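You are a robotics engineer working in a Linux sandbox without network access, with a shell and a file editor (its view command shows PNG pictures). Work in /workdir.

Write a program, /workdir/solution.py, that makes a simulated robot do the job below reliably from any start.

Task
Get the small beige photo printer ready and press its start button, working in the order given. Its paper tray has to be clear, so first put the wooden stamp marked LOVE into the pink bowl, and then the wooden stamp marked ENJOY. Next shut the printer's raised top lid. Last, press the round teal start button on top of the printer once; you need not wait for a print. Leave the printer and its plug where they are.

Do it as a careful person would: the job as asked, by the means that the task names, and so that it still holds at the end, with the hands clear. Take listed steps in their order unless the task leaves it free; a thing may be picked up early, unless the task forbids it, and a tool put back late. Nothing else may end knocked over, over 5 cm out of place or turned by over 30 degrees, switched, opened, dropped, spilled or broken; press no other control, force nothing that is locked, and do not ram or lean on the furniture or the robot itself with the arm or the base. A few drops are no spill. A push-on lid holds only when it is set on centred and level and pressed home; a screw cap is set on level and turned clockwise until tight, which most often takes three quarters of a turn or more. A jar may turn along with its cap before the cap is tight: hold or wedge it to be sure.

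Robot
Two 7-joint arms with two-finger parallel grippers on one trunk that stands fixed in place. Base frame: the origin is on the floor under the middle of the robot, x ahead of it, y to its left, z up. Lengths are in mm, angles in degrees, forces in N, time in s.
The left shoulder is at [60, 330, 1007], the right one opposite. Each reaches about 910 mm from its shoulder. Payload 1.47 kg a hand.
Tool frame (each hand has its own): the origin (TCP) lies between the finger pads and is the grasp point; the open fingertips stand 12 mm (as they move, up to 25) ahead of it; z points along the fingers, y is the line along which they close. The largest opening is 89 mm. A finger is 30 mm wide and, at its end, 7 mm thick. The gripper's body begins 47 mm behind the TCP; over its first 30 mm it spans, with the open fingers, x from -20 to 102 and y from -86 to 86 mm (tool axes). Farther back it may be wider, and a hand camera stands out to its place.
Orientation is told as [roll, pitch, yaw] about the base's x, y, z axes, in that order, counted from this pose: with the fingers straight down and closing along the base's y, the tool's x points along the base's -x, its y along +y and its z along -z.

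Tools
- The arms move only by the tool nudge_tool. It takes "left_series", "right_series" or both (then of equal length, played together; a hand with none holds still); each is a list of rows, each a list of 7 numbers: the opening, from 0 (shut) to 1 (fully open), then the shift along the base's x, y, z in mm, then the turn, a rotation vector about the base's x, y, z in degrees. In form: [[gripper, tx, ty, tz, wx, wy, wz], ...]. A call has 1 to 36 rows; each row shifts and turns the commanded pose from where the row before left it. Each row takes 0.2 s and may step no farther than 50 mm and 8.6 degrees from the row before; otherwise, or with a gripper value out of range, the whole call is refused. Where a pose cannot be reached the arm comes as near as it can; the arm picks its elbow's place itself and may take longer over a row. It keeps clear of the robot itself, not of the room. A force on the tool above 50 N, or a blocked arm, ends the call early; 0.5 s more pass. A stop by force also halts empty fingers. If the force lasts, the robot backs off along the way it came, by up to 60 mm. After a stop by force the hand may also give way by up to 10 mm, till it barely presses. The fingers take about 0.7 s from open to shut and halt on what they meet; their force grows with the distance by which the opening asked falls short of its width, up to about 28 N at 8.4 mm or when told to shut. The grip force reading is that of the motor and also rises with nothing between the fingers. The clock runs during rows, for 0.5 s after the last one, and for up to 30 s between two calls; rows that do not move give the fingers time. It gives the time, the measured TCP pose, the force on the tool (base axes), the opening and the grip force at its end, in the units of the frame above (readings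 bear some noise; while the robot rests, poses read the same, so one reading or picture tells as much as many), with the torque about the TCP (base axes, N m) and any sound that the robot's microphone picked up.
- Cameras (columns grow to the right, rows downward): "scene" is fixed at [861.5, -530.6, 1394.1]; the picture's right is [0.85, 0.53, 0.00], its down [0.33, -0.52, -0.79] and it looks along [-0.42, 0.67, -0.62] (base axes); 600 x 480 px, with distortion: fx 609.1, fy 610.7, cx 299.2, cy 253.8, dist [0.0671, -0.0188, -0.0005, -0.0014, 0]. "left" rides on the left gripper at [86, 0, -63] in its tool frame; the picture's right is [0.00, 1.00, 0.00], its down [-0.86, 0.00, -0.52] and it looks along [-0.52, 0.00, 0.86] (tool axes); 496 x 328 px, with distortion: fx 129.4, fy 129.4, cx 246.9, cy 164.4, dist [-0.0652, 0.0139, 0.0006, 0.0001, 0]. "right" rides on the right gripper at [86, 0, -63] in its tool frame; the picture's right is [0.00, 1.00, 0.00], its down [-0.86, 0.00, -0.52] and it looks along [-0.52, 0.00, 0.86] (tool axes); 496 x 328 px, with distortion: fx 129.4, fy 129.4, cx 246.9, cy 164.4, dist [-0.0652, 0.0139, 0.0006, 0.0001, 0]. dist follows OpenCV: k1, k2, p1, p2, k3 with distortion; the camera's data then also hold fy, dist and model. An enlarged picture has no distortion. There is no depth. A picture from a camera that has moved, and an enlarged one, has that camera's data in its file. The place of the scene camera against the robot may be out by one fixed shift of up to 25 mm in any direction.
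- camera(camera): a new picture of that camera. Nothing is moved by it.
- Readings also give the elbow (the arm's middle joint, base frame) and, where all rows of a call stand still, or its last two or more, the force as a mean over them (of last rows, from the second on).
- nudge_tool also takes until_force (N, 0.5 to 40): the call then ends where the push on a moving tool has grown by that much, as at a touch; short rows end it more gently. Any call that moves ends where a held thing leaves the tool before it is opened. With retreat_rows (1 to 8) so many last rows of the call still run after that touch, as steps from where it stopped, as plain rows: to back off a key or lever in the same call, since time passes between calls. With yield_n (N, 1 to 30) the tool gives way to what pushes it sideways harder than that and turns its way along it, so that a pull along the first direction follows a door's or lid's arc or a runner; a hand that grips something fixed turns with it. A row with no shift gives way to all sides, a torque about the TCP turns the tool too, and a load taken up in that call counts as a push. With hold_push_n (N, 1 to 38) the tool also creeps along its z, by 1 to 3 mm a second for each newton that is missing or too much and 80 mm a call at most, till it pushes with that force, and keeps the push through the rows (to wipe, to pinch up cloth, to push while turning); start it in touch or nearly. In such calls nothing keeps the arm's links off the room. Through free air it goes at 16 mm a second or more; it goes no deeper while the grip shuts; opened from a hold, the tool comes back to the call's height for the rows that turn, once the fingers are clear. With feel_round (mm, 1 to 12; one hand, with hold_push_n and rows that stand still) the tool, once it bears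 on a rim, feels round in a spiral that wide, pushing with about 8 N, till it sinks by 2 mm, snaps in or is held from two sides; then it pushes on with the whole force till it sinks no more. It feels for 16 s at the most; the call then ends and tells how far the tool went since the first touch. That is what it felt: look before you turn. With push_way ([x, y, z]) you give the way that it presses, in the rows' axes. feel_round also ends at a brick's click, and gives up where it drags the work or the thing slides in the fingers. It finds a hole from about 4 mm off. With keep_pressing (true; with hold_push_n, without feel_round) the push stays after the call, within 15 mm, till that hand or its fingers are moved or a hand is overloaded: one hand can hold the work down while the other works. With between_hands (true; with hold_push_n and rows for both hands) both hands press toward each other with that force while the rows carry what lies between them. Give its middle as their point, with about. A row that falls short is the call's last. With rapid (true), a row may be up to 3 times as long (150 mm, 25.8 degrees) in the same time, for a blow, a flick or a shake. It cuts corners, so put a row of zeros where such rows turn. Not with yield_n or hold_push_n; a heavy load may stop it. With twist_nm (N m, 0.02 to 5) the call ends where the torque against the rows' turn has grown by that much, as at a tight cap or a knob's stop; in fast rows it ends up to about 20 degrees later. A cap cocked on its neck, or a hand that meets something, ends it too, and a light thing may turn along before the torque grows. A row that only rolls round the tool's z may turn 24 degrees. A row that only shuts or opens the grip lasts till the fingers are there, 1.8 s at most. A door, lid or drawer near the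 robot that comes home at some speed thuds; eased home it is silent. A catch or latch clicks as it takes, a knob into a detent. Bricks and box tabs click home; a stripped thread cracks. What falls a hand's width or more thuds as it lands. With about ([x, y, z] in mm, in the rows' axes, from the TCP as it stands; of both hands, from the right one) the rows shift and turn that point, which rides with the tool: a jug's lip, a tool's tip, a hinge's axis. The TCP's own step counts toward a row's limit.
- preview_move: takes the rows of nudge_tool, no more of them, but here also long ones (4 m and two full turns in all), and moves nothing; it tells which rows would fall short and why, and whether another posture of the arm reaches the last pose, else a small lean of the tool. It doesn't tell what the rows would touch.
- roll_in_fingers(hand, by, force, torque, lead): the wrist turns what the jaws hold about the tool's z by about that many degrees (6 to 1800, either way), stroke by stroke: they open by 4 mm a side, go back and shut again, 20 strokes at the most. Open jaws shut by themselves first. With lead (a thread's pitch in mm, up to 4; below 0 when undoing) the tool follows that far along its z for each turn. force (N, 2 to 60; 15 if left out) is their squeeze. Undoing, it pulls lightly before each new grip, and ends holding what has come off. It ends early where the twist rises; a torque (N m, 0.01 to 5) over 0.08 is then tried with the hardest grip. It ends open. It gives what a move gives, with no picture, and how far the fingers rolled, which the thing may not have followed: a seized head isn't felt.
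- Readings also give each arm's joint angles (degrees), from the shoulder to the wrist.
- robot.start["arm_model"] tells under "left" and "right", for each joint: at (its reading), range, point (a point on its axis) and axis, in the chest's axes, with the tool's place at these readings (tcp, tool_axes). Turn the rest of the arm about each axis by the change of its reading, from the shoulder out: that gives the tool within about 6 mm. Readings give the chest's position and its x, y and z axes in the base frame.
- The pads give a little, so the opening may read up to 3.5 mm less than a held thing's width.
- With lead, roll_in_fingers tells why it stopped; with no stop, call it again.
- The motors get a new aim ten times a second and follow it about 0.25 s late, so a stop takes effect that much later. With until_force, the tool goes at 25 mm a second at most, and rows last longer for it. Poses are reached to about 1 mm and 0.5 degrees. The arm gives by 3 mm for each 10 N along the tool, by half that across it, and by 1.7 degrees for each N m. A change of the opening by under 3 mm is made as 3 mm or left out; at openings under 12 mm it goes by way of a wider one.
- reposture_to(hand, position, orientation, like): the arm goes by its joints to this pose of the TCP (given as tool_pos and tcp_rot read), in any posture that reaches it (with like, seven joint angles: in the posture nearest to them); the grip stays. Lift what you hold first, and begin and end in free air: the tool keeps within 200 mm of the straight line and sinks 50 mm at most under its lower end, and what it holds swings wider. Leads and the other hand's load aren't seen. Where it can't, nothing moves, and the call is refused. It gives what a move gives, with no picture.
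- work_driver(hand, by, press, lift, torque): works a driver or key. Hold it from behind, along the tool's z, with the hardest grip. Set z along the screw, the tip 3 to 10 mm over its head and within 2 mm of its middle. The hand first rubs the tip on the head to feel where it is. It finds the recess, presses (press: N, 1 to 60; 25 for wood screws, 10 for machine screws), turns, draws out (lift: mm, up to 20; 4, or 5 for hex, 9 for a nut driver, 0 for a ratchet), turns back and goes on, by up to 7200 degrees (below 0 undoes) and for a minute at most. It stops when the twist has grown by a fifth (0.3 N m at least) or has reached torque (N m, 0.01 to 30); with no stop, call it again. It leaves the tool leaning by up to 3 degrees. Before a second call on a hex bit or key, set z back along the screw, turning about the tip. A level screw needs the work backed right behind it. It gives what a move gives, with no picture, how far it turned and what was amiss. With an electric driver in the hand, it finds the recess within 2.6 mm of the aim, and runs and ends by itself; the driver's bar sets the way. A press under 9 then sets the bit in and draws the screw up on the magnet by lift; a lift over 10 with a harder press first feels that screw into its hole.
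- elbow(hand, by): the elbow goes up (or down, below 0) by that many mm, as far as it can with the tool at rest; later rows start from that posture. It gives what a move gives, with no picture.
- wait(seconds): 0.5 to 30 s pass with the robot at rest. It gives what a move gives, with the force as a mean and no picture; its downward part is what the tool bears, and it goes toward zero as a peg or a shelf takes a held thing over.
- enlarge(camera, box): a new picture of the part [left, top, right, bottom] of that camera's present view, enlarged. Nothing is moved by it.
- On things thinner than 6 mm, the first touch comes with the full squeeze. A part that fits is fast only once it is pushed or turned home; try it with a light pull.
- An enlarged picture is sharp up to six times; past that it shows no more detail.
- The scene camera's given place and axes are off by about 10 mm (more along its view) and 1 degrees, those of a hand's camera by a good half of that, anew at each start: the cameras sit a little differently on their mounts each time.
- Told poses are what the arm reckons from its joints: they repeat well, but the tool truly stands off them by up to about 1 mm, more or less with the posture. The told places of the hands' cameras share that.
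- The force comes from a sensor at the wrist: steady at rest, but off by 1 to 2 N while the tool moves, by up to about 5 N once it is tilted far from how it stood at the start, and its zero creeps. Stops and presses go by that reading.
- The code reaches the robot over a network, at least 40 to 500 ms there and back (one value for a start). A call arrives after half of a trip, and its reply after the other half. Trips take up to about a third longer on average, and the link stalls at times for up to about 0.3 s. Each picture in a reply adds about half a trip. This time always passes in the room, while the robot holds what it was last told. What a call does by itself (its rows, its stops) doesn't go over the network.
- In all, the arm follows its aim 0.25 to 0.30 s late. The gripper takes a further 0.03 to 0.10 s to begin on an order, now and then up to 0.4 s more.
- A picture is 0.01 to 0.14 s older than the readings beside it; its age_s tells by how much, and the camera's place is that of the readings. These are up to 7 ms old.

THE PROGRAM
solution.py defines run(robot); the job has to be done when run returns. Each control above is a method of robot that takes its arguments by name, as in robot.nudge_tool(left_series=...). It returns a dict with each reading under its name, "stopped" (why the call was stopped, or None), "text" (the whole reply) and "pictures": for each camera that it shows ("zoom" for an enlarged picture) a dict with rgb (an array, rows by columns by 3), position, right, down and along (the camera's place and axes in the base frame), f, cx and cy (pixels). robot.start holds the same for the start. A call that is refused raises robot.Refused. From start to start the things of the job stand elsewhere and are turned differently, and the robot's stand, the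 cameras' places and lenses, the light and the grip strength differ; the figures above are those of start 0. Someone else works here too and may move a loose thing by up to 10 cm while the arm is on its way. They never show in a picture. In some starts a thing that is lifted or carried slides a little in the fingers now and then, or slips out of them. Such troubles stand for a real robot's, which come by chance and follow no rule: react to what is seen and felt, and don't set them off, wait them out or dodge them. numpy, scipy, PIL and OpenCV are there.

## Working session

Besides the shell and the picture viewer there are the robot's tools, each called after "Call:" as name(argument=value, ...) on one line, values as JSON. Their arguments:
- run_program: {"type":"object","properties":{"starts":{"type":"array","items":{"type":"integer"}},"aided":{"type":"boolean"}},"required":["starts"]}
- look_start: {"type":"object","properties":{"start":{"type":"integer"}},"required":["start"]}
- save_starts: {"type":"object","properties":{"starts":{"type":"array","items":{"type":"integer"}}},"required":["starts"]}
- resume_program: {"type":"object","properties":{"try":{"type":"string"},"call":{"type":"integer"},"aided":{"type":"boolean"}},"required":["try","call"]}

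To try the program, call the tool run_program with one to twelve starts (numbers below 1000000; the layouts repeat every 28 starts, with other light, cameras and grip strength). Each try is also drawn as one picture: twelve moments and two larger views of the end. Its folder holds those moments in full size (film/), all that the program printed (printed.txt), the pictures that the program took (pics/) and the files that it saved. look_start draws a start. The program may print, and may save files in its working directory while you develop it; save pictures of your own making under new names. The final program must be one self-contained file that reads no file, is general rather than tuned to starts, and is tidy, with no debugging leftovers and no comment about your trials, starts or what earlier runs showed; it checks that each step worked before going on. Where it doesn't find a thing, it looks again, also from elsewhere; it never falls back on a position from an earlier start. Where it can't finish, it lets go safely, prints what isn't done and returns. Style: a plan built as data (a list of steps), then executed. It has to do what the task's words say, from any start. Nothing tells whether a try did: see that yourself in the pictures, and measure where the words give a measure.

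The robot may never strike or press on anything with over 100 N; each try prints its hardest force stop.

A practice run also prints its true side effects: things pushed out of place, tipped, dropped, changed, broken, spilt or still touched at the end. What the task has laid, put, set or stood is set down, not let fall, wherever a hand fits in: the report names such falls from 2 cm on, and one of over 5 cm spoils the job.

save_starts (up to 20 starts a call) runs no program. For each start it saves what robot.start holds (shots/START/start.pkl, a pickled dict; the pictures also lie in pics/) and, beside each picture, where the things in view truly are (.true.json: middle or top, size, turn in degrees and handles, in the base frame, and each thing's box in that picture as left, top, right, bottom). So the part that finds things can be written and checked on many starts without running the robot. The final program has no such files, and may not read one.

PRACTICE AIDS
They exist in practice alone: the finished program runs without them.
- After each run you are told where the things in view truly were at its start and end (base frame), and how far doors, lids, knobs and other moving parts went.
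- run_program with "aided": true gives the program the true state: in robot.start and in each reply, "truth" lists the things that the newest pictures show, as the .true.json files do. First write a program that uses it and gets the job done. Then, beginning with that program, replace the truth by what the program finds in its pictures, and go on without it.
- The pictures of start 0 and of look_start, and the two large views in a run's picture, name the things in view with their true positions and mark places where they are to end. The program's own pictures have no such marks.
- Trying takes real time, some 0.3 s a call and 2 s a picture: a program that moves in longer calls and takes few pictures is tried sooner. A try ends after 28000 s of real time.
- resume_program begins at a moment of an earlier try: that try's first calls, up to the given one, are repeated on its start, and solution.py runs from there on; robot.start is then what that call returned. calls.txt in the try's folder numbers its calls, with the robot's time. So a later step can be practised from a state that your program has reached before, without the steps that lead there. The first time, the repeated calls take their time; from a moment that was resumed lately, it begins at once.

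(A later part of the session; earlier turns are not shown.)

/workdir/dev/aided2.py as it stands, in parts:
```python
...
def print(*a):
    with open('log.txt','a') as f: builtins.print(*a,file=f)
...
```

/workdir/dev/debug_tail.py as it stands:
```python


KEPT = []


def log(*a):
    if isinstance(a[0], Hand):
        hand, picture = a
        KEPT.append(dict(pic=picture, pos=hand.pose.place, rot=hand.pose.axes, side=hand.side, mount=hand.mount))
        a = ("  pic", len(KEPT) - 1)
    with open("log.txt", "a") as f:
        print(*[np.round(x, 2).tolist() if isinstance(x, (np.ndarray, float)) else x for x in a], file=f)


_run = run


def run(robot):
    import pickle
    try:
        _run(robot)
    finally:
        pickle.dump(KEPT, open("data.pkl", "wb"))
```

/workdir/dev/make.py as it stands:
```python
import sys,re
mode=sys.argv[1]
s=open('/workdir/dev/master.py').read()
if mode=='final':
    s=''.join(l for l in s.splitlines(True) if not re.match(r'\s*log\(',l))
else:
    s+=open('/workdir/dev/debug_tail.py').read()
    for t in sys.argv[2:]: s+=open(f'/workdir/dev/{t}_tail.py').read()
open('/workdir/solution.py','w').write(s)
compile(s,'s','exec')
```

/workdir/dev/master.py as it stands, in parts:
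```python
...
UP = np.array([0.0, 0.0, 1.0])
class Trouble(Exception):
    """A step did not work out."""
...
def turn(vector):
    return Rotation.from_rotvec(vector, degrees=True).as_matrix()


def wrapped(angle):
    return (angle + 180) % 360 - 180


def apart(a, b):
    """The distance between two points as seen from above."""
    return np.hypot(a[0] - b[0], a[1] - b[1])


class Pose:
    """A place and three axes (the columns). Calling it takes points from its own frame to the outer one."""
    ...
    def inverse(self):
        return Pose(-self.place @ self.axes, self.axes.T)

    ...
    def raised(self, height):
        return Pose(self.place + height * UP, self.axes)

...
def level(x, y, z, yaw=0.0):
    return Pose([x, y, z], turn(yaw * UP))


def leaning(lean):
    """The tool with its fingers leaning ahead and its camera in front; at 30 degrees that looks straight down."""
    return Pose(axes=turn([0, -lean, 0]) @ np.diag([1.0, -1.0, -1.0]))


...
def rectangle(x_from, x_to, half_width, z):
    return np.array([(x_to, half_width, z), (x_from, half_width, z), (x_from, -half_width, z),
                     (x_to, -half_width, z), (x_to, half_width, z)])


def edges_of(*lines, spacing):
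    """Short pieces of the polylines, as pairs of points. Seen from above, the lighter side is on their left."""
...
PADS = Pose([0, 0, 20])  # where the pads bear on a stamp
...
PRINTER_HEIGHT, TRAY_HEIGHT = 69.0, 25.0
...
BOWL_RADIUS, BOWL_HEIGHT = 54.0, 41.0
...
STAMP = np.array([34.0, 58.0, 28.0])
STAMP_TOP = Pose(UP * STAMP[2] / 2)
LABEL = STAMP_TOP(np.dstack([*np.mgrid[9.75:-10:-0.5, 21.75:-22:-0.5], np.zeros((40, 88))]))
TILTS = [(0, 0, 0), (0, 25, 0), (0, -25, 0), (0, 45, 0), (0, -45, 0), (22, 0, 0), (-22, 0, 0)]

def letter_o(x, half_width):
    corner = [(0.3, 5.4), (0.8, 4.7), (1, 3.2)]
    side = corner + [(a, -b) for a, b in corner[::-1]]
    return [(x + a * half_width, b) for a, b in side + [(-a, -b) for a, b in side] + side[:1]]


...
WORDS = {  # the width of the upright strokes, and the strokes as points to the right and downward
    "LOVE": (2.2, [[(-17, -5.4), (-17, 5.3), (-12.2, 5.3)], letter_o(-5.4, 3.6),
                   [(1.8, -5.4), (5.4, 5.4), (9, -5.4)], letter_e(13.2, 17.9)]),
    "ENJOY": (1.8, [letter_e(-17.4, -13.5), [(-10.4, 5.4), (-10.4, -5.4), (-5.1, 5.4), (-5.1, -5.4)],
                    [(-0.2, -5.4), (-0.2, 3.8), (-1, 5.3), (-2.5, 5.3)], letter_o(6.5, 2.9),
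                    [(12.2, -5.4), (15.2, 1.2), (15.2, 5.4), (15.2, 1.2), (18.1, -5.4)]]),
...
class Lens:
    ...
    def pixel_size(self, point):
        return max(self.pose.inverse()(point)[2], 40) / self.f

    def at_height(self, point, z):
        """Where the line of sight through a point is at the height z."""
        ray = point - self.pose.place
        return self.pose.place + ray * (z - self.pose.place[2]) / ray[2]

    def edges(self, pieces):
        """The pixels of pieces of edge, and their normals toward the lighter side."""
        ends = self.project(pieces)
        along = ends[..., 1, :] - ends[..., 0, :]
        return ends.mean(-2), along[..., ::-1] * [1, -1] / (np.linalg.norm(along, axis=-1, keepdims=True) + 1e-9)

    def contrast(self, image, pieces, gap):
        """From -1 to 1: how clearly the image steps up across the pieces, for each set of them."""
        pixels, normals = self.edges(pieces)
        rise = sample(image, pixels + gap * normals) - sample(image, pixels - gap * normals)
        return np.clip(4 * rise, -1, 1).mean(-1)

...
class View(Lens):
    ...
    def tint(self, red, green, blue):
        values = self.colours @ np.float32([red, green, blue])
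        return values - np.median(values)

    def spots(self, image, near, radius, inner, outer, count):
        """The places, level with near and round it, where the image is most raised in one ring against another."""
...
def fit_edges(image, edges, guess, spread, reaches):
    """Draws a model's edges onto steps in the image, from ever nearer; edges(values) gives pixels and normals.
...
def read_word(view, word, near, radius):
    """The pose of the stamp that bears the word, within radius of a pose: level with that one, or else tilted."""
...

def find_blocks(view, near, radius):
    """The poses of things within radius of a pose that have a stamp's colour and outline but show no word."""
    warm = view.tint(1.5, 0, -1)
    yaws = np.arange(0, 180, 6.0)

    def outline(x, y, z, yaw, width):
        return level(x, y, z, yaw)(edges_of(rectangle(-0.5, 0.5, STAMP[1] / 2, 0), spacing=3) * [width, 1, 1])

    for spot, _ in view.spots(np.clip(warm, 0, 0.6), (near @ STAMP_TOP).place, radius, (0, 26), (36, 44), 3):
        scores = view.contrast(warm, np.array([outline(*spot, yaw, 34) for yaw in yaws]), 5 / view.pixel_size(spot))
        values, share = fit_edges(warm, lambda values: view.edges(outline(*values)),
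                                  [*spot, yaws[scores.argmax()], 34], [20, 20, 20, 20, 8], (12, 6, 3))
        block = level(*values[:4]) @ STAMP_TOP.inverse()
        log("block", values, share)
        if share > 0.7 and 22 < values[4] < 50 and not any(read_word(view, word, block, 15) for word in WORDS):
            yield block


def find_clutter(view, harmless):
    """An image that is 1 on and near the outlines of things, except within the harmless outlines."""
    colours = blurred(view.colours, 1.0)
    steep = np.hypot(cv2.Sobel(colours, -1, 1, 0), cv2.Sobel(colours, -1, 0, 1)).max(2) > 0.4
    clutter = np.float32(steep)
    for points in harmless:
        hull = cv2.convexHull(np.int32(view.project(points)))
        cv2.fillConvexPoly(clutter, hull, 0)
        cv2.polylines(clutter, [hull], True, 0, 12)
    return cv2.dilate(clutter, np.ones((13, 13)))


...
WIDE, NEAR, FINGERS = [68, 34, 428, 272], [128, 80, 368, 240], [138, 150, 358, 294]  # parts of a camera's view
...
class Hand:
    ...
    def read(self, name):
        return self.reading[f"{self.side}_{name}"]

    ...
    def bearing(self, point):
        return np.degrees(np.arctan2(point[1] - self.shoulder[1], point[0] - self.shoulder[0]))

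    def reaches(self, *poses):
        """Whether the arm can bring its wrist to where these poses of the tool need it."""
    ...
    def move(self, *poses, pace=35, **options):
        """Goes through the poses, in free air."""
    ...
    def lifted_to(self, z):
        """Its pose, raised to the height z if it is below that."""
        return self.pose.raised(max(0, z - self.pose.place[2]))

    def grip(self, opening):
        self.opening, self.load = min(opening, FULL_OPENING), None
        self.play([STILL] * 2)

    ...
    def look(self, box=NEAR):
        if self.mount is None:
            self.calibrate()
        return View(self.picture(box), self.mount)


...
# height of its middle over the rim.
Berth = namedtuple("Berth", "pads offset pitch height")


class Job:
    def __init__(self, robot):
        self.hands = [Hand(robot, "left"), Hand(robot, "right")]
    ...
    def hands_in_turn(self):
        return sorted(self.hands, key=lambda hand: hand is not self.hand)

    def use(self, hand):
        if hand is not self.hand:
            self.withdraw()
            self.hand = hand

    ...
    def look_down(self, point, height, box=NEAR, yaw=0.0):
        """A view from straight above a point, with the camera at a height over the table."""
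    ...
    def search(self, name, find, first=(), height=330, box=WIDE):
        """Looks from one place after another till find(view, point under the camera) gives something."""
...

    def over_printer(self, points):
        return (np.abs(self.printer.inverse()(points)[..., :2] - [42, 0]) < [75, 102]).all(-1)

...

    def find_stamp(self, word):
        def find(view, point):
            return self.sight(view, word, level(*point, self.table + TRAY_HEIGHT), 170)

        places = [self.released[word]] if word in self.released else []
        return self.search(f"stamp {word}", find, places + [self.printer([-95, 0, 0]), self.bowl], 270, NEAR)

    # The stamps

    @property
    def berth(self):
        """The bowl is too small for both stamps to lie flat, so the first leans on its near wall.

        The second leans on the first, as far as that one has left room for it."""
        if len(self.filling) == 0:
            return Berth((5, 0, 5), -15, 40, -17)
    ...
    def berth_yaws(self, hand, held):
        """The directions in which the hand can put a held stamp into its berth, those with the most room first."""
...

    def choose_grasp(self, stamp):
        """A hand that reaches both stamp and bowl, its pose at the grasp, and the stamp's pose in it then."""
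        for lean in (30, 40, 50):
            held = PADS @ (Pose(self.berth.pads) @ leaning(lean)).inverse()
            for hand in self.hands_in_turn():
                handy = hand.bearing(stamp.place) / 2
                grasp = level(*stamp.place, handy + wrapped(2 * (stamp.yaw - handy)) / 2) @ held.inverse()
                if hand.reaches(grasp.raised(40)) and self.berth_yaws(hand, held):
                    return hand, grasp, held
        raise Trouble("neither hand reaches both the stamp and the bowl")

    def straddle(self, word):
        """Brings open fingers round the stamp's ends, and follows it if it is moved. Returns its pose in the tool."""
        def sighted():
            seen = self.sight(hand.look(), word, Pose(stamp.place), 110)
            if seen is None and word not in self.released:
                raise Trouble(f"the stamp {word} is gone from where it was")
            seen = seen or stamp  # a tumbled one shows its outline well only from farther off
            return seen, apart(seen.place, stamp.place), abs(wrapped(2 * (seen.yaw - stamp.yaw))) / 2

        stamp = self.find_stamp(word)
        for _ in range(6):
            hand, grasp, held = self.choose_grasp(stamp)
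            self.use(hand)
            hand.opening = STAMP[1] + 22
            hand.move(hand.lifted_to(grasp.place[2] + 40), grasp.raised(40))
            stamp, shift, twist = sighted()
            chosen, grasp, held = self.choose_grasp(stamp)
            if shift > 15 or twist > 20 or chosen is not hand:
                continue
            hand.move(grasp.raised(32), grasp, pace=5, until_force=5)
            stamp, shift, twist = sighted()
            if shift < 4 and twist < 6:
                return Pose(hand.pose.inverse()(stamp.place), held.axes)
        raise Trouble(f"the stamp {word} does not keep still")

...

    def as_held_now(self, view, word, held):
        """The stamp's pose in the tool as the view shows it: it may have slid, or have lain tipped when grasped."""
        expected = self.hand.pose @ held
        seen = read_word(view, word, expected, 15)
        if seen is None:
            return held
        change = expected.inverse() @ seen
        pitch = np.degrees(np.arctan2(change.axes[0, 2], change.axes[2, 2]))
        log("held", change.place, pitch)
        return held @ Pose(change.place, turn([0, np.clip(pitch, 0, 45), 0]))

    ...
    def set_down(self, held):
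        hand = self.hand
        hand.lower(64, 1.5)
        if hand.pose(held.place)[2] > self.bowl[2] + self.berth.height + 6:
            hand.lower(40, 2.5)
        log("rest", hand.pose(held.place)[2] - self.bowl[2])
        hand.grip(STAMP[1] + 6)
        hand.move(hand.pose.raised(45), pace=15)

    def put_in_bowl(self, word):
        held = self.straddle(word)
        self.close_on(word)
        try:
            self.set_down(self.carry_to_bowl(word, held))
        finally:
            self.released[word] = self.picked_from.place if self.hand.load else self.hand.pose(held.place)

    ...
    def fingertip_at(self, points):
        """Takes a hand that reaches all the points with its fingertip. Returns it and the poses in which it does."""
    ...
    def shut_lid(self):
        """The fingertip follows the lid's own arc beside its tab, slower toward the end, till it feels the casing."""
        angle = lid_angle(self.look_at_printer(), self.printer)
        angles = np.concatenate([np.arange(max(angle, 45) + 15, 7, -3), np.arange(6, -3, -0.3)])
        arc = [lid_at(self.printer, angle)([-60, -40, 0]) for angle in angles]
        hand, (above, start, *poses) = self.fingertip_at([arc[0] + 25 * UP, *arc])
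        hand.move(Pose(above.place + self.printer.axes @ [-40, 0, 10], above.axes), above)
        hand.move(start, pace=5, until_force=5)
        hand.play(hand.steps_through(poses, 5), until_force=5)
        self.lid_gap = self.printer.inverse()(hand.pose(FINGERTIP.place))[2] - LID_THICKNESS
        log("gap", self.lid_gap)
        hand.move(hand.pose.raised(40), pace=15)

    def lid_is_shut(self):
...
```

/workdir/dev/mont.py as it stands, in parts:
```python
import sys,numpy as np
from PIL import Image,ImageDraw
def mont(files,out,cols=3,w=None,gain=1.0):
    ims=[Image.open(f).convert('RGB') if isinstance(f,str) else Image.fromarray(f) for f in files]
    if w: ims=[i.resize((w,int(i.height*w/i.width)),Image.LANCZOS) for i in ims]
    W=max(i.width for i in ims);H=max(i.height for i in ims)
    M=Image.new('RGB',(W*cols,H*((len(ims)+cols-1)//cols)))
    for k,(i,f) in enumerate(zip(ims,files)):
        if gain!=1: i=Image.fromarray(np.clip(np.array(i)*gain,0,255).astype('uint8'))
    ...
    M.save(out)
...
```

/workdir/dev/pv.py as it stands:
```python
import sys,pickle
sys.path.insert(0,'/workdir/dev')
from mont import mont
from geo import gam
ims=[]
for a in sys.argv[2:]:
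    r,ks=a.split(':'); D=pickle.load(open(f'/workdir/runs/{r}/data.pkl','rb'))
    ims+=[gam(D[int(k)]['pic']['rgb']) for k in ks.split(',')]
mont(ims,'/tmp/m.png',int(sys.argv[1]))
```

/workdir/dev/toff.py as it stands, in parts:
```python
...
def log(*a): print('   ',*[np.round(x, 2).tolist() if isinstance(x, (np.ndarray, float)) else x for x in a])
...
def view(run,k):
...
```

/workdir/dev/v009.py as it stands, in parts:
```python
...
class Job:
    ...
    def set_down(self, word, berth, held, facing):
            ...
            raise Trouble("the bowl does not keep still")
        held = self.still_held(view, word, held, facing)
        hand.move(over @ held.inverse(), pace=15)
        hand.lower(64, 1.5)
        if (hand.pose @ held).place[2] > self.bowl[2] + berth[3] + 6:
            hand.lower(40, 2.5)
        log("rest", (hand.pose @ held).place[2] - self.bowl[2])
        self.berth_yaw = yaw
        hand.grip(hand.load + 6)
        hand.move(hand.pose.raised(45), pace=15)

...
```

Call:
run_program(starts=[313,317,319,320,324,326,329,335,308,318])

```text
start 313: the program ran to its end; ended at 89 s after 41 calls; force stops 0; side effects: enjoy stamp was let fall 4 cm into its place; picture: runs/018_start313/film.png
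truly, at the start (base frame, mm): love stamp middle [640.0, -130.0, 799.0], turned -90.0 degrees; pink bead bowl middle [505.0, -62.0, 780.0], turned 64.0 degrees; enjoy stamp middle [695.0, -130.0, 799.0], turned -90.0 degrees; printer lid middle [839.0, -130.0, 859.0], turned to 44.7 degrees (shut 0.0, open 100.0); print key middle [776.0, -192.0, 831.0], slid to -0.0 (shut 0.0, open 3.0)
truly, at the end (base frame, mm): love stamp middle [494.0, -62.0, 784.0], turned -101.0 degrees; pink bead bowl middle [505.0, -62.0, 780.0], turned 64.0 degrees; enjoy stamp middle [521.0, -72.0, 797.0], turned -113.0 degrees; printer lid middle [839.0, -130.0, 859.0], turned to 44.5 degrees (shut 0.0, open 100.0); print key middle [776.0, -192.0, 831.0], slid to -0.0 (shut 0.0, open 3.0)
truly, parts that move: printer lid turns from 0 (shut) to 100 (open) degrees: 44.7 at the start, 44.5 to 44.7 on the way, 44.5 at the end; print key slides from 0 (shut) to 3 (open) mm: -0 at the start, -0 to -0 on the way, -0 at the end; pink page turns from 0 (shut) to 186 (open) degrees: 10.6 at the start, 10.6 to 10.6 on the way, 10.6 at the end; teal page turns from 0 (shut) to 182 (open) degrees: 6.8 at the start, 6.8 to 6.8 on the way, 6.8 at the end; gold dotted page turns from 0 (shut) to 178 (open) degrees: 3.2 at the start, 3.2 to 3.2 on the way, 3.2 at the end
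Trying to put the stamp ENJOY into the bowl: the stamp slipped out of the fingers.
Done.

start 317: the program ran to its end; ended at 77 s after 41 calls; force stops 0; side effects: none; picture: runs/018_start317/film.png
truly, at the start (base frame, mm): love stamp middle [590.0, -130.0, 799.0], turned -90.0 degrees; pink bead bowl middle [529.0, 57.0, 780.0], turned 124.0 degrees; enjoy stamp middle [645.0, -130.0, 799.0], turned -90.0 degrees; printer lid middle [789.0, -130.0, 859.0], turned to 44.7 degrees (shut 0.0, open 100.0); print key middle [726.0, -192.0, 831.0], slid to -0.0 (shut 0.0, open 3.0)
truly, at the end (base frame, mm): love stamp middle [520.0, 62.0, 784.0], turned -121.0 degrees; pink bead bowl middle [529.0, 57.0, 780.0], turned 124.0 degrees; enjoy stamp middle [539.0, 29.0, 803.0], turned -127.0 degrees; printer lid middle [789.0, -130.0, 859.0], turned to 44.6 degrees (shut 0.0, open 100.0); print key middle [726.0, -192.0, 831.0], slid to -0.0 (shut 0.0, open 3.0)
truly, parts that move: printer lid turns from 0 (shut) to 100 (open) degrees: 44.7 at the start, 44.6 to 44.7 on the way, 44.6 at the end; print key slides from 0 (shut) to 3 (open) mm: -0 at the start, -0 to -0 on the way, -0 at the end; album cover turns from 0 (shut) to 194 (open) degrees: 139.3 at the start, 139.3 to 139.3 on the way, 139.3 at the end; pink page turns from 0 (shut) to 186 (open) degrees: 10.6 at the start, 10.6 to 10.6 on the way, 10.6 at the end; teal page turns from 0 (shut) to 182 (open) degrees: 6.8 at the start, 6.8 to 6.8 on the way, 6.8 at the end; gold dotted page turns from 0 (shut) to 178 (open) degrees: 3.2 at the start, 3.2 to 3.2 on the way, 3.2 at the end
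Trying to put the stamp ENJOY into the bowl: the stamp slipped out of the fingers.
Done.

start 319: the program ran to its end; ended at 79 s after 43 calls; force stops 0; side effects: none; picture: runs/018_start319/film.png
truly, at the start (base frame, mm): love stamp middle [590.0, -30.0, 799.0], turned -90.0 degrees; pink bead bowl middle [562.0, 143.0, 780.0], turned 85.0 degrees; enjoy stamp middle [645.0, -30.0, 799.0], turned -90.0 degrees; printer lid middle [789.0, -30.0, 859.0], turned to 44.7 degrees (shut 0.0, open 100.0); print key middle [726.0, -92.0, 831.0], slid to -0.0 (shut 0.0, open 3.0); blank chipboard tag middle [738.0, -240.0, 764.0], turned -87.0 degrees
truly, at the end (base frame, mm): love stamp middle [556.0, 136.0, 784.0], turned -50.0 degrees; pink bead bowl middle [561.0, 143.0, 780.0], turned 86.0 degrees; enjoy stamp middle [539.0, 129.0, 810.0], turned -54.0 degrees; printer lid middle [789.0, -30.0, 859.0], turned to 44.6 degrees (shut 0.0, open 100.0); print key middle [726.0, -92.0, 831.0], slid to -0.0 (shut 0.0, open 3.0)
truly, parts that move: printer lid turns from 0 (shut) to 100 (open) degrees: 44.7 at the start, 44.6 to 44.7 on the way, 44.6 at the end; print key slides from 0 (shut) to 3 (open) mm: -0 at the start, -0 to -0 on the way, -0 at the end; pink page turns from 0 (shut) to 186 (open) degrees: 10.6 at the start, 10.6 to 10.6 on the way, 10.6 at the end; teal page turns from 0 (shut) to 182 (open) degrees: 6.8 at the start, 6.8 to 6.8 on the way, 6.8 at the end; gold dotted page turns from 0 (shut) to 178 (open) degrees: 3.2 at the start, 3.2 to 3.2 on the way, 3.2 at the end; album cover turns from 0 (shut) to 194 (open) degrees: 139.3 at the start, 139.3 to 139.3 on the way, 139.3 at the end
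Trying to put the stamp ENJOY into the bowl: the stamp slipped out of the fingers.
Done.

start 320: the program ran to its end; ended at 106 s after 43 calls; force stops 0; side effects: none; picture: runs/018_start320/film.png
truly, at the start (base frame, mm): love stamp middle [640.0, -80.0, 799.0], turned -90.0 degrees; pink bead bowl middle [664.0, 90.0, 780.0], turned -4.0 degrees; enjoy stamp middle [695.0, -80.0, 799.0], turned -90.0 degrees; printer lid middle [839.0, -80.0, 859.0], turned to 44.7 degrees (shut 0.0, open 100.0); print key middle [776.0, -142.0, 831.0], slid to -0.0 (shut 0.0, open 3.0)
truly, at the end (base frame, mm): love stamp middle [665.0, 104.0, 784.0], turned 177.0 degrees; pink bead bowl middle [664.0, 90.0, 780.0], turned -5.0 degrees; enjoy stamp middle [666.0, 73.0, 795.0], turned -179.0 degrees; printer lid middle [839.0, -80.0, 859.0], turned to 44.5 degrees (shut 0.0, open 100.0); print key middle [776.0, -142.0, 831.0], slid to -0.0 (shut 0.0, open 3.0)
truly, parts that move: printer lid turns from 0 (shut) to 100 (open) degrees: 44.7 at the start, 44.5 to 44.7 on the way, 44.5 at the end; print key slides from 0 (shut) to 3 (open) mm: -0 at the start, -0 to -0 on the way, -0 at the end; pink page turns from 0 (shut) to 186 (open) degrees: 10.6 at the start, 10.6 to 10.6 on the way, 10.6 at the end; gold dotted page turns from 0 (shut) to 178 (open) degrees: 3.2 at the start, 3.2 to 3.2 on the way, 3.2 at the end; album cover turns from 0 (shut) to 194 (open) degrees: 139.3 at the start, 139.3 to 139.3 on the way, 139.3 at the end; teal page turns from 0 (shut) to 182 (open) degrees: 6.8 at the start, 6.8 to 6.8 on the way, 6.8 at the end
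Trying to put the stamp ENJOY into the bowl: the stamp slipped out of the fingers.
Done.

start 324: the program ran to its end; ended at 80 s after 43 calls; force stops 0; side effects: enjoy stamp was let fall 4 cm into its place; picture: runs/018_start324/film.png
truly, at the start (base frame, mm): love stamp middle [640.0, -80.0, 799.0], turned -90.0 degrees; pink bead bowl middle [498.0, 27.0, 780.0], turned 9.0 degrees; enjoy stamp middle [695.0, -80.0, 799.0], turned -90.0 degrees; printer lid middle [839.0, -80.0, 859.0], turned to 44.7 degrees (shut 0.0, open 100.0); print key middle [776.0, -142.0, 831.0], slid to -0.0 (shut 0.0, open 3.0)
truly, at the end (base frame, mm): love stamp middle [487.0, 25.0, 784.0], turned -80.0 degrees; pink bead bowl middle [498.0, 27.0, 780.0], turned 9.0 degrees; enjoy stamp middle [512.0, 24.0, 799.0], turned -107.0 degrees; printer lid middle [839.0, -80.0, 859.0], turned to 44.6 degrees (shut 0.0, open 100.0); print key middle [776.0, -142.0, 831.0], slid to -0.0 (shut 0.0, open 3.0)
truly, parts that move: printer lid turns from 0 (shut) to 100 (open) degrees: 44.7 at the start, 44.6 to 44.7 on the way, 44.6 at the end; print key slides from 0 (shut) to 3 (open) mm: -0 at the start, -0 to -0 on the way, -0 at the end; pink page turns from 0 (shut) to 186 (open) degrees: 10.6 at the start, 10.6 to 10.6 on the way, 10.6 at the end; teal page turns from 0 (shut) to 182 (open) degrees: 6.8 at the start, 6.8 to 6.8 on the way, 6.8 at the end; gold dotted page turns from 0 (shut) to 178 (open) degrees: 3.2 at the start, 3.2 to 3.2 on the way, 3.2 at the end; album cover turns from 0 (shut) to 194 (open) degrees: 139.3 at the start, 139.3 to 139.3 on the way, 139.3 at the end
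Trying to put the stamp ENJOY into the bowl: the stamp slipped out of the fingers.
Done.

start 326: the program ran to its end; ended at 108 s after 59 calls; force stops 0; side effects: none; picture: runs/018_start326/film.png
truly, at the start (base frame, mm): love stamp middle [590.0, -80.0, 799.0], turned -90.0 degrees; pink bead bowl middle [458.0, 35.0, 780.0], turned 59.0 degrees; enjoy stamp middle [645.0, -80.0, 799.0], turned -90.0 degrees; printer lid middle [789.0, -80.0, 859.0], turned to 44.7 degrees (shut 0.0, open 100.0); print key middle [726.0, -142.0, 831.0], slid to -0.0 (shut 0.0, open 3.0)
truly, at the end (base frame, mm): love stamp middle [443.0, 34.0, 784.0], turned -86.0 degrees; pink bead bowl middle [458.0, 35.0, 780.0], turned 59.0 degrees; enjoy stamp middle [477.0, 37.0, 796.0], turned -85.0 degrees; printer lid middle [789.0, -80.0, 859.0], turned to 44.6 degrees (shut 0.0, open 100.0); print key middle [726.0, -142.0, 831.0], slid to -0.0 (shut 0.0, open 3.0)
truly, parts that move: printer lid turns from 0 (shut) to 100 (open) degrees: 44.7 at the start, 44.6 to 44.7 on the way, 44.6 at the end; print key slides from 0 (shut) to 3 (open) mm: -0 at the start, -0 to -0 on the way, -0 at the end; pink page turns from 0 (shut) to 186 (open) degrees: 10.6 at the start, 10.6 to 10.6 on the way, 10.6 at the end; teal page turns from 0 (shut) to 182 (open) degrees: 6.8 at the start, 6.8 to 6.8 on the way, 6.8 at the end; gold dotted page turns from 0 (shut) to 178 (open) degrees: 3.2 at the start, 3.2 to 3.2 on the way, 3.2 at the end; album cover turns from 0 (shut) to 194 (open) degrees: 139.3 at the start, 139.3 to 139.3 on the way, 139.3 at the end
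Trying to put the stamp ENJOY into the bowl: the stamp slipped out of the fingers.
Done.

start 329: the program ran to its end; ended at 73 s after 41 calls; force stops 0; side effects: enjoy stamp was let fall 4 cm into its place; picture: runs/018_start329/film.png
truly, at the start (base frame, mm): love stamp middle [640.0, -80.0, 799.0], turned -90.0 degrees; pink bead bowl middle [493.0, 75.0, 780.0], turned -67.0 degrees; enjoy stamp middle [695.0, -80.0, 799.0], turned -90.0 degrees; printer lid middle [839.0, -80.0, 859.0], turned to 44.7 degrees (shut 0.0, open 100.0); print key middle [776.0, -142.0, 831.0], slid to -0.0 (shut 0.0, open 3.0)
truly, at the end (base frame, mm): love stamp middle [480.0, 73.0, 784.0], turned -80.0 degrees; pink bead bowl middle [493.0, 75.0, 780.0], turned -67.0 degrees; enjoy stamp middle [510.0, 65.0, 797.0], turned -108.0 degrees; printer lid middle [839.0, -80.0, 859.0], turned to 44.6 degrees (shut 0.0, open 100.0); print key middle [776.0, -142.0, 831.0], slid to -0.0 (shut 0.0, open 3.0)
truly, parts that move: printer lid turns from 0 (shut) to 100 (open) degrees: 44.7 at the start, 44.6 to 44.7 on the way, 44.6 at the end; print key slides from 0 (shut) to 3 (open) mm: -0 at the start, -0 to -0 on the way, -0 at the end; pink page turns from 0 (shut) to 186 (open) degrees: 10.6 at the start, 10.6 to 10.6 on the way, 10.6 at the end; teal page turns from 0 (shut) to 182 (open) degrees: 6.8 at the start, 6.8 to 6.8 on the way, 6.8 at the end; gold dotted page turns from 0 (shut) to 178 (open) degrees: 3.2 at the start, 3.2 to 3.2 on the way, 3.2 at the end; album cover turns from 0 (shut) to 194 (open) degrees: 139.3 at the start, 139.3 to 139.3 on the way, 139.3 at the end
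Trying to put the stamp ENJOY into the bowl: the stamp slipped out of the fingers.
Done.

start 335: the program ran to its end; ended at 354 s after 148 calls; force stops 0; side effects: stamp enjoy on the floor; picture: runs/018_start335/film.png
truly, at the start (base frame, mm): love stamp middle [590.0, -130.0, 799.0], turned -90.0 degrees; pink bead bowl middle [473.0, -121.0, 780.0], turned 138.0 degrees; enjoy stamp middle [645.0, -130.0, 799.0], turned -90.0 degrees; printer lid middle [789.0, -130.0, 859.0], turned to 44.7 degrees (shut 0.0, open 100.0); print key middle [726.0, -192.0, 831.0], slid to -0.0 (shut 0.0, open 3.0); blank chipboard tag middle [738.0, -340.0, 764.0], turned -87.0 degrees; blank chipboard tag middle [742.0, -435.0, 764.0], turned -92.0 degrees
truly, at the end (base frame, mm): love stamp middle [459.0, -127.0, 783.0], turned -68.0 degrees; pink bead bowl middle [473.0, -121.0, 780.0], turned 138.0 degrees; enjoy stamp middle [138.0, -270.0, 17.0], turned -138.0 degrees; printer lid middle [789.0, -130.0, 859.0], turned to 44.6 degrees (shut 0.0, open 100.0); print key middle [726.0, -192.0, 831.0], slid to -0.0 (shut 0.0, open 3.0)
truly, parts that move: printer lid turns from 0 (shut) to 100 (open) degrees: 44.7 at the start, 44.6 to 44.7 on the way, 44.6 at the end; print key slides from 0 (shut) to 3 (open) mm: -0 at the start, -0 to -0 on the way, -0 at the end; album cover turns from 0 (shut) to 194 (open) degrees: 139.3 at the start, 139.3 to 139.3 on the way, 139.3 at the end; pink page turns from 0 (shut) to 186 (open) degrees: 10.6 at the start, 10.6 to 10.6 on the way, 10.6 at the end; teal page turns from 0 (shut) to 182 (open) degrees: 6.8 at the start, 6.8 to 6.8 on the way, 6.8 at the end; gold dotted page turns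 from 0 (shut) to 178 (open) degrees: 3.2 at the start, 3.2 to 3.2 on the way, 3.2 at the end
Trying to put the stamp ENJOY into the bowl: the stamp slipped out of the fingers.
Trying to put the stamp ENJOY into the bowl: the stamp ENJOY is not to be seen.
Trying to put the stamp ENJOY into the bowl: the stamp ENJOY is not to be seen.
Trying to put the stamp ENJOY into the bowl: the stamp ENJOY is not to be seen.
Trying to put the stamp ENJOY into the bowl: the fingers did not close on the ends of the stamp ENJOY.
Trying to put the stamp ENJOY into the bowl: the stamp ENJOY is not to be seen.
Not done: put the stamp ENJOY into the bowl; take the hands clear

start 308: the program ran to its end; ended at 360 s after 159 calls; force stops 0; side effects: enjoy stamp was let fall 5 cm into its place; picture: runs/018_start308/film.png
truly, at the start (base frame, mm): love stamp middle [640.0, -80.0, 799.0], turned -90.0 degrees; pink bead bowl middle [516.0, 95.0, 780.0], turned -46.0 degrees; enjoy stamp middle [695.0, -80.0, 799.0], turned -90.0 degrees; printer lid middle [839.0, -80.0, 859.0], turned to 44.7 degrees (shut 0.0, open 100.0); print key middle [776.0, -142.0, 831.0], slid to -0.0 (shut 0.0, open 3.0)
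truly, at the end (base frame, mm): love stamp middle [501.0, 95.0, 784.0], turned -87.0 degrees; pink bead bowl middle [516.0, 96.0, 780.0], turned -46.0 degrees; enjoy stamp middle [546.0, 14.0, 789.0], turned -104.0 degrees; printer lid middle [839.0, -80.0, 859.0], turned to 44.6 degrees (shut 0.0, open 100.0); print key middle [776.0, -142.0, 831.0], slid to -0.0 (shut 0.0, open 3.0)
truly, parts that move: printer lid turns from 0 (shut) to 100 (open) degrees: 44.7 at the start, 44.6 to 44.7 on the way, 44.6 at the end; print key slides from 0 (shut) to 3 (open) mm: -0 at the start, -0 to -0 on the way, -0 at the end; pink page turns from 0 (shut) to 186 (open) degrees: 10.6 at the start, 10.6 to 10.6 on the way, 10.6 at the end; teal page turns from 0 (shut) to 182 (open) degrees: 6.8 at the start, 6.8 to 6.8 on the way, 6.8 at the end; gold dotted page turns from 0 (shut) to 178 (open) degrees: 3.2 at the start, 3.2 to 3.2 on the way, 3.2 at the end; album cover turns from 0 (shut) to 194 (open) degrees: 139.3 at the start, 139.3 to 139.3 on the way, 139.3 at the end
Trying to put the stamp ENJOY into the bowl: the stamp slipped out of the fingers.
Trying to put the stamp ENJOY into the bowl: the fingers did not close on the ends of the stamp ENJOY.
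Trying to put the stamp ENJOY into the bowl: the fingers did not close on the ends of the stamp ENJOY.
Trying to put the stamp ENJOY into the bowl: the fingers did not close on the ends of the stamp ENJOY.
Trying to put the stamp ENJOY into the bowl: the fingers did not close on the ends of the stamp ENJOY.
Trying to put the stamp ENJOY into the bowl: the fingers did not close on the ends of the stamp ENJOY.
Not done: put the stamp ENJOY into the bowl; take the hands clear

start 318: the program ran to its end; ended at 166 s after 91 calls; force stops 0; side effects: stamp enjoy was dropped, not set down; enjoy stamp was let fall 5 cm into its place; picture: runs/018_start318/film.png
truly, at the start (base frame, mm): love stamp middle [640.0, -80.0, 799.0], turned -90.0 degrees; pink bead bowl middle [538.0, 126.0, 780.0], turned 27.0 degrees; enjoy stamp middle [695.0, -80.0, 799.0], turned -90.0 degrees; printer lid middle [839.0, -80.0, 859.0], turned to 44.7 degrees (shut 0.0, open 100.0); print key middle [776.0, -142.0, 831.0], slid to -0.0 (shut 0.0, open 3.0)
truly, at the end (base frame, mm): love stamp middle [524.0, 123.0, 783.0], turned -69.0 degrees; pink bead bowl middle [536.0, 126.0, 780.0], turned 26.0 degrees; enjoy stamp middle [575.0, 53.0, 774.0], turned -67.0 degrees; printer lid middle [839.0, -80.0, 859.0], turned to 44.5 degrees (shut 0.0, open 100.0); print key middle [776.0, -142.0, 831.0], slid to -0.0 (shut 0.0, open 3.0)
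truly, parts that move: printer lid turns from 0 (shut) to 100 (open) degrees: 44.7 at the start, 44.5 to 44.7 on the way, 44.5 at the end; print key slides from 0 (shut) to 3 (open) mm: -0 at the start, -0 to -0 on the way, -0 at the end; pink page turns from 0 (shut) to 186 (open) degrees: 10.6 at the start, 10.6 to 10.6 on the way, 10.6 at the end; teal page turns from 0 (shut) to 182 (open) degrees: 6.8 at the start, 6.8 to 6.8 on the way, 6.8 at the end; gold dotted page turns from 0 (shut) to 178 (open) degrees: 3.2 at the start, 3.2 to 3.2 on the way, 3.2 at the end; album cover turns from 0 (shut) to 194 (open) degrees: 139.3 at the start, 139.3 to 139.3 on the way, 139.3 at the end
Trying to put the stamp ENJOY into the bowl: the stamp slipped out of the fingers.
Trying to put the stamp ENJOY into the bowl: the left hand was stopped on its way.
Trying to put the stamp ENJOY into the bowl: the left hand was stopped on its way.
Trying to put the stamp ENJOY into the bowl: the left hand was stopped on its way.
Trying to put the stamp ENJOY into the bowl: the left hand was stopped on its way.
Trying to put the stamp ENJOY into the bowl: the left hand was stopped on its way.
Not done: put the stamp ENJOY into the bowl; take the hands clear
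```

```bash
cd /workdir && for r in runs/018_start*; do echo -n "${r:5}: "; grep "^bowl" $r/log.txt | head -9 | awk '{print $(NF-1)"/"$NF}' | tr '\n' ' '; echo; done; grep -v "^flat\|^tilted" runs/018_start308/log.txt | sed -n '/^block/,$p' | cut -c1-110 | head -14;  grep -v "^flat\|^tilted" runs/018_start318/log.txt | sed -n '/^DROP/,$p' | cut -c1-130 | head -22
```

```text
018_start308: 0.21/1.0 0.22/1.0 0.15/0.62 0.15/0.56 0.21/1.0 0.2/1.0 0.2/1.0 0.2/1.0 0.2/1.0 
018_start313: 0.21/1.0 0.22/1.0 0.15/0.64 0.15/0.51 0.21/1.0 0.17/1.0 
018_start317: 0.21/1.0 0.22/1.0 0.15/0.61 0.15/0.39 0.21/1.0 0.15/0.92 
018_start318: 0.19/1.0 0.2/1.0 0.15/0.62 0.13/0.65 0.2/1.0 0.2/1.0 0.2/1.0 0.2/1.0 0.21/1.0 
018_start319: 0.21/1.0 0.22/1.0 0.15/0.65 0.15/0.51 0.22/1.0 0.15/0.99 
018_start320: 0.19/0.65 0.2/1.0 0.14/0.68 0.15/0.53 0.22/1.0 0.17/1.0 
018_start324: 0.21/1.0 0.21/1.0 0.15/0.64 0.15/0.49 0.21/1.0 0.18/1.0 
018_start326: 0.22/0.97 0.23/1.0 0.15/0.58 0.15/0.47 0.22/1.0 0.22/1.0 0.13/0.67 0.11/0.54 0.17/1.0 
018_start329: 0.22/1.0 0.22/1.0 0.15/0.67 0.15/0.43 0.21/1.0 0.16/1.0 
018_start335: 0.19/0.9 0.19/1.0 0.15/0.64 0.13/0.56 0.2/1.0 0.2/1.0 0.2/1.0 0.2/1.0 0.2/1.0 
block [557.26, -4.45, 723.17, 14.88, 50.18] 0.8
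block [504.84, 96.96, 849.22, 41.88, 30.3] 0.35
block [394.65, 134.67, 800.55, 61.48, 113.51] 0.12
  at left 79.5 [638.6, -78.8, 932.2] [-0.2, 0.0, -0.4] 88.9  []
  pic 16
block [799.48, 4.35, 802.64, 89.87, 38.05] 0.62
block [794.35, -248.03, 796.81, 92.69, 34.1] 0.4
block [791.52, -44.43, 803.48, 0.22, 34.28] 0.5
  at left 85.1 [472.9, 96.0, 932.9] [0.1, -0.2, -0.5] 88.9  []
  pic 17
block [552.42, 0.34, 756.83, 16.88, 43.95] 0.72
block [501.02, 100.14, 839.14, 51.65, 36.93] 0.38
block [395.11, 152.15, 799.82, 68.85, 106.81] 0.18
  at left 90.1 [457.0, 49.4, 933.0] [0.3, -0.2, 0.1] 88.9  []
DROPPED at [529.1, 88.8, 855.1]
  at left 90.5 [529.1, 88.8, 855.1] [0.0, 0.7, 0.0] 46.0  []
TROUBLE the stamp slipped out of the fingers
  at left 92.2 [528.8, 88.7, 910.0] [-0.2, 1.4, 0.0] 46.0  []
  at left 94.1 [500.3, 109.8, 891.2] [-0.3, 1.1, -0.4] 88.8  []
  pic 17
bowl [537.11, 127.84] 0.2 1.0
filling 2226 [-13.05, 0.74, 0.0]
== put the stamp ENJOY into the bowl
  at left 96.9 [497.6, 94.5, 931.3] [-0.1, 1.1, 0.0] 88.8  []
  pic 18
  at left 99.7 [563.1, 47.8, 834.5] [-0.9, 0.8, 0.0] 80.0  []
  pic 19
  at left 103.1 [563.8, 49.9, 797.3] [-0.2, 2.4, 1.1] 80.0 stopped in row 10 (left hand): the force on the tool changed by as much
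TROUBLE the left hand was stopped on its way
  at left 105.6 [564.1, 49.2, 909.3] [-0.1, 1.4, -0.4] 80.0  []
  at left 107.5 [498.2, 110.8, 890.9] [-0.1, 1.4, -0.3] 88.8  []
  pic 20
bowl [536.89, 127.19] 0.2 1.0
filling 2216 [-12.87, 2.6, 0.0]
== put the stamp ENJOY into the bowl
  at left 110.4 [497.6, 94.4, 931.6] [-0.7, 1.0, -0.5] 88.8  []
```

```bash
cd /workdir && cp dev/master.py dev/v018.py && python3 - <<'E'
p='dev/master.py'
s=open(p).read()
def rep(a,b):
    global s
    assert s.count(a)==1,(a,s.count(a))
    s=s.replace(a,b)
def between(a,b,new):
    global s
    i=s.index(a); j=s.index(b,i)
    s=s[:i]+new+s[j:]
between('def find_blocks(','def find_clutter(','''def find_blocks(view, near, radius, support):
    """The poses of things within radius of a pose that have a stamp's colour and outline but show no word.

    support(point) tells the height of what a thing would rest on there."""
    warm = view.tint(1.5, 0, -1)
    square = edges_of(rectangle(-0.5, 0.5, 0.5, 0), spacing=0.07)
    shapes = [(yaw, 33, length) for yaw in range(0, 180, 6) for length in (38, 58)]

    def outline(x, y, z, yaw, width, length):
        return level(x, y, z, yaw)(square * [width, length, 1])

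    for spot, _ in view.spots(np.clip(warm, 0, 0.6), (near @ STAMP_TOP).place, radius, (0, 26), (36, 44), 3):
        spot = view.at_height(spot, support(spot) + 31)
        scores = view.contrast(warm, np.array([outline(*spot, *shape) for shape in shapes]), 5 / view.pixel_size(spot))
        values, share = fit_edges(warm, lambda values: view.edges(outline(*values)),
                                  [*spot, *shapes[scores.argmax()]], [20, 20, 0.1, 20, 10, 10], (12, 6, 3))
        block, (width, length) = level(*values[:4]) @ STAMP_TOP.inverse(), values[4:]
        log("block", values, share)
        fits = share > 0.7 and 22 < width < 50 and 28 < length < 75
        if fits and not any(read_word(view, word, block, 15) for word in WORDS):
            yield block if length > 47 else block @ ON_END


''')
rep('''LABEL = STAMP_TOP(''','''ON_END = Pose(axes=turn([90, 0, 0]))
LABEL = STAMP_TOP(''')
rep('''def letter_o(''','''def stands_on_end(stamp):
    return abs(stamp.axes[2, 1]) > 0.9


def letter_o(''')
between('    def over_printer(','    # The stamps','''    def support(self, points):
        """The height of what is at or close by each point: the printer, the bowl, the tray or the bare table."""
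        local = self.printer.inverse()(points)[..., :2]
        printer, tray = (abs(local - [42, 0]) < [75, 102]).all(-1), (abs(local + [92, 0]) < [70, 58]).all(-1)
        bowl = np.linalg.norm((points - self.bowl)[..., :2], axis=-1) < BOWL_RADIUS + 3
        return self.table + np.select([printer, bowl, tray], [PRINTER_HEIGHT, BOWL_HEIGHT, TRAY_HEIGHT])

    def over_printer(self, points):
        return self.support(points) > self.table + PRINTER_HEIGHT - 1

    def sight(self, view, word, near, radius):
        """The stamp's pose, by its word or, since it may have tumbled once it has left the hand, by its outline."""
        stamp = read_word(view, word, near, radius)
        if stamp or word not in self.released:
            return stamp
        for block in find_blocks(view, near, radius, self.support):
            if apart(block.place, self.bowl) > 40 and not self.over_printer(block.place):
                return block
        return None

    def find_stamp(self, word):
        def find(view, point):
            stamp = self.sight(view, word, level(*point, self.table + TRAY_HEIGHT), 170)
            if stamp and word in self.released:  # only from straight above is an outline that of the top alone
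                stamp = self.sight(self.look_down(stamp.place, 270), word, Pose(stamp.place), 30)
            return stamp

        places = [self.released[word]] if word in self.released else []
        return self.search(f"stamp {word}", find, places + [self.printer([-95, 0, 0]), self.bowl], 270, NEAR)

''')
between('    def choose_grasp(','    def as_held_now(','''    def way_across(self, stamp):
        """The yaw and span of a grasp: by the stamp's ends, unless the fingers have more room at its sides."""
        def crowding(way):
            yaw, span = way
            finger = np.mgrid[-20:11:10, 5:26:5, 0:1].reshape(3, -1).T + [0, span / 2, 0]
            fingers = level(*stamp.place, yaw)(np.vstack([finger, finger * [1, -1, 1]]))
            return (self.support(fingers) > stamp.place[2] - 5).sum()

        return min((stamp.yaw, STAMP[1]), (stamp.yaw + 90, STAMP[0]), key=crowding)

    def choose_grasp(self, stamp):
        """A grasp by a hand that reaches both the stamp and the bowl."""
        yaw, span = self.way_across(stamp)
        for lean in (30, 40, 50):
            held = PADS @ (Pose(self.berth.pads) @ leaning(lean)).inverse()
            for hand in self.hands_in_turn():
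                handy = hand.bearing(stamp.place) / 2
                pose = level(*stamp.place, handy + wrapped(2 * (yaw - handy)) / 2) @ held.inverse()
                if hand.reaches(pose.raised(40)) and self.berth_yaws(hand, held):
                    return Grasp(hand, pose, held, span)
        raise Trouble("neither hand reaches both the stamp and the bowl")

    def lay_over(self, stamp):
        """Tips a stamp that stands on end over with the fingertip, away from the bowl."""
        away = (stamp.place - self.bowl) * [1, 1, 0] / apart(stamp.place, self.bowl)
        top = np.append(stamp.place[:2], self.support(stamp.place) + 50)
        hand, (above, start, end) = self.fingertip_at([top - 45 * away + 50 * UP, top - 45 * away, top + 15 * away])
        hand.move(above)
        hand.move(start, end, end.raised(30), pace=5, until_force=5)

    def straddle(self, word, stamp):
        """Brings open fingers round the stamp, and follows it if it is moved. Returns the grasp as it came out."""
        def sighted():
            seen = self.sight(hand.look(), word, Pose(stamp.place), 110)
            if seen is None and word not in self.released:
                raise Trouble(f"the stamp {word} is gone from where it was")
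            if seen is None or stands_on_end(seen):
                seen = stamp  # a tumbled one shows its outline well only from farther off
            return seen, apart(seen.place, stamp.place), abs(wrapped(2 * (seen.yaw - stamp.yaw))) / 2

        for _ in range(6):
            hand, pose, _, span = self.choose_grasp(stamp)
            self.use(hand)
            hand.opening = span + 22
            hand.move(hand.lifted_to(pose.place[2] + 40), pose.raised(40))
            stamp, shift, twist = sighted()
            grasp = self.choose_grasp(stamp)
            if shift > 15 or twist > 20 or (grasp.hand, grasp.span) != (hand, span):
                continue
            hand.move(grasp.pose.raised(32), grasp.pose, pace=5, until_force=5)
            stamp, shift, twist = sighted()
            if shift < 4 and twist < 6:
                return grasp._replace(held=Pose(hand.pose.inverse()(stamp.place), grasp.held.axes))
        raise Trouble(f"the stamp {word} does not keep still")

    def close_on(self, word, span):
        hand, opening = self.hand, self.hand.opening
        hand.grip(span - 14)  # enough for the full squeeze, without the jaws snapping shut if it slips out
        width = hand.read("gripper_width")
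        if not span - 8 < width < span + 4:
            hand.grip(opening)
            raise Trouble(f"the fingers did not close squarely on the stamp {word}")
        hand.load, self.picked_from = width, hand.pose

''')
rep('''        hand.grip(STAMP[1] + 6)
''','''        hand.grip(hand.load + 6)
''')
rep('''        held = self.straddle(word)
        self.close_on(word)
''','''        stamp = self.find_stamp(word)
        if stands_on_end(stamp):
            self.lay_over(stamp)
            stamp = self.find_stamp(word)
        _, _, held, span = self.straddle(word, stamp)
        self.close_on(word, span)
''')
rep('''Berth = namedtuple("Berth", "pads offset pitch height")
''','''Berth = namedtuple("Berth", "pads offset pitch height")

# How a stamp is taken: the hand, its pose, the stamp's pose in it (with y from pad to pad), and the width between.
Grasp = namedtuple("Grasp", "hand pose held span")
''')
open(p,'w').write(s)
E
python3 dev/make.py debug near; awk 'length>120 && !/^ *log\(/{print FNR": "length}' dev/master.py; cat dev/toff.py
```

```text
import sys,pickle,re,glob,importlib.util,time
import numpy as np
spec=importlib.util.spec_from_file_location('S','/workdir/dev/master.py');S=importlib.util.module_from_spec(spec);spec.loader.exec_module(S)
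def log(*a): print('   ',*[np.round(x, 2).tolist() if isinstance(x, (np.ndarray, float)) else x for x in a])
S.log=log
def view(run,k):
    d=pickle.load(open(f'/workdir/runs/{run}/data.pkl','rb'))[k]
    return S.View(d['pic'],d['mount']),S.Pose(d['pos'],d['rot'])
if __name__=='__main__':
    r='009_start24'
    for k,word,near,rad in [(5,'LOVE',[681,-80,785],170),(5,'ENJOY',[681,-80,785],170),(6,'LOVE',[640,-80,799],110),(7,'LOVE',[640,-80,799],110),(10,'LOVE',[620,192,793],50),(10,'ENJOY',[620,192,793],50),(16,'ENJOY',[620,192,793],50),(11,'LOVE',[681,-80,785],170)]:
        v,_=view(r,k); t=time.time(); print(k,word); S.read_word(v,word,S.Pose(near),rad); print('    t %.2f'%(time.time()-t))
    for k in (5,6,7,11):
        v,_=view(r,k); print(k,list(S.find_blocks(v,S.Pose([660,-80,795]),110)))
```

```bash
cd /workdir && python3 - <<'E'
p='dev/master.py'
s=open(p).read()
a='''                return grasp._replace(held=Pose(hand.pose.inverse()(stamp.place), grasp.held.axes))
'''
assert s.count(a)==1
s=s.replace(a,a+'''            hand.move(hand.pose.raised(40), pace=15)
''')
open(p,'w').write(s)
E
cat > /tmp/t.py <<'E'
import sys; sys.path.insert(0,'/workdir/dev')
from toff import *
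def lg(*a):
    if a[0]=='block': log(*a)
S.log=lg
def job(px,py,b):
    j=S.Job.__new__(S.Job); j.printer=S.level(px+136,py,829); j.table=760; j.bowl=np.array([*b,801.]); return j
for run,ks,j,true in [('017_start292',[13,14,15,16],job(640,-80,(664,90)),(682,9)),('018_start308',[15,17,18,19,20],job(640,-80,(516,96)),(546,14))]:
    for k in ks:
        v,t=view(run,k); print(run,k,'cam',v.pose.place.round(),'true',true)
        t0=time.time()
        for b in S.find_blocks(v,S.level(*true,785),110,j.support): print('  ->',b.place.round(),round(b.yaw),S.stands_on_end(b), j.way_across(b))
        print('  t',round(time.time()-t0,1))
E
python3 /tmp/t.py; python3 dev/pv.py 3 018_start308:15,17,18,19,20,21
```

```text
017_start292 13 cam [ 622.   83. 1026.] true (682, 9)
    block [664.11, 95.08, 832.0, 36.75, 33.44, 47.88] 0.91
  -> [664.  95. 818.] 37 False (np.float64(36.75026103945871), np.float64(58.0))
    block [678.04, 19.41, 791.0, 16.22, 36.21, 70.22] 0.73
  -> [678.  19. 777.] 16 False (np.float64(106.21618084713812), np.float64(34.0))
    block [625.41, 62.42, 832.0, 41.38, 33.15, 56.68] 0.29
  t 1.8
017_start292 14 cam [693.  42. 969.] true (682, 9)
    block [676.83, 86.48, 832.0, 36.45, 30.94, 43.09] 0.68
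    block [751.66, 10.61, 860.0, 89.77, 31.3, 33.87] 0.46
    block [752.26, -36.53, 860.0, 179.94, 35.14, 58.2] 0.45
  t 0.1
017_start292 15 cam [693.  43. 929.] true (682, 9)
    block [677.85, 82.96, 832.0, 36.04, 27.71, 40.82] 0.71
  -> [678.  83. 818.] 36 True (np.float64(36.03807543135475), np.float64(58.0))
    block [684.95, 6.19, 791.0, 15.59, 33.11, 61.09] 0.77
  -> [685.   6. 777.] 16 False (np.float64(105.59026707491384), np.float64(34.0))
    block [736.71, 17.34, 860.0, 164.99, 31.89, 38.16] 0.09
  t 2.0
017_start292 16 cam [659.  94. 985.] true (682, 9)
    block [742.04, 26.3, 860.0, 180.0, 33.6, 43.57] 0.45
    block [670.28, 97.6, 832.0, 36.59, 32.12, 46.22] 0.82
  -> [670.  98. 818.] 37 True (np.float64(36.59460050668041), np.float64(58.0))
    block [684.07, 5.95, 791.0, 15.48, 34.21, 58.16] 0.71
  -> [684.   6. 777.] 15 False (np.float64(105.47640714545193), np.float64(34.0))
  t 1.9
018_start308 15 cam [ 519.   73. 1023.] true (546, 14)
    block [548.58, 12.44, 791.0, 16.51, 38.88, 43.48] 0.84
  -> [549.  12. 777.] 17 True (np.float64(106.50589190163578), np.float64(34.0))
    block [500.15, 98.04, 832.0, 66.06, 44.01, 55.49] 0.45
    block [626.57, -21.53, 816.0, 90.49, 35.45, 58.39] 0.48
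  t 1.0
018_start308 17 cam [ 517.   96. 1023.] true (546, 14)
    block [548.08, 12.28, 791.0, 15.89, 38.39, 48.59] 0.79
  -> [548.  12. 777.] 16 False (np.float64(105.88715780538476), np.float64(34.0))
    block [499.48, 101.24, 832.0, 67.37, 46.59, 54.79] 0.41
    block [625.98, -17.4, 816.0, 89.98, 35.93, 58.37] 0.5
  t 0.9
018_start308 18 cam [ 501.   50. 1023.] true (546, 14)
    block [549.49, 12.75, 791.0, 16.37, 42.17, 39.87] 0.79
  -> [549.  13. 777.] 16 True (np.float64(106.37093559128263), np.float64(34.0))
    block [495.83, 92.57, 832.0, 62.82, 47.91, 55.3] 0.43
    block [610.39, -32.21, 816.0, 179.48, 33.61, 46.47] 0.48
  t 0.9
018_start308 19 cam [ 562. -179. 1022.] true (546, 14)
    block [443.23, -8.09, 791.0, -32.99, 33.77, 8.89] 0.46
    block [548.01, 15.2, 791.0, 10.14, 39.49, 70.65] 0.61
    block [622.28, -68.79, 816.0, -0.82, 33.68, 49.03] 0.46
  t 0.1
018_start308 20 cam [ 559.  280. 1022.] true (546, 14)
    block [520.22, 110.76, 832.0, 182.8, 24.6, 58.34] 0.34
    block [511.92, 145.59, 832.0, 35.07, 36.17, 43.31] 0.46
    block [451.09, 80.86, 791.0, 102.59, 56.62, 59.53] 0.36
  t 0.1
```

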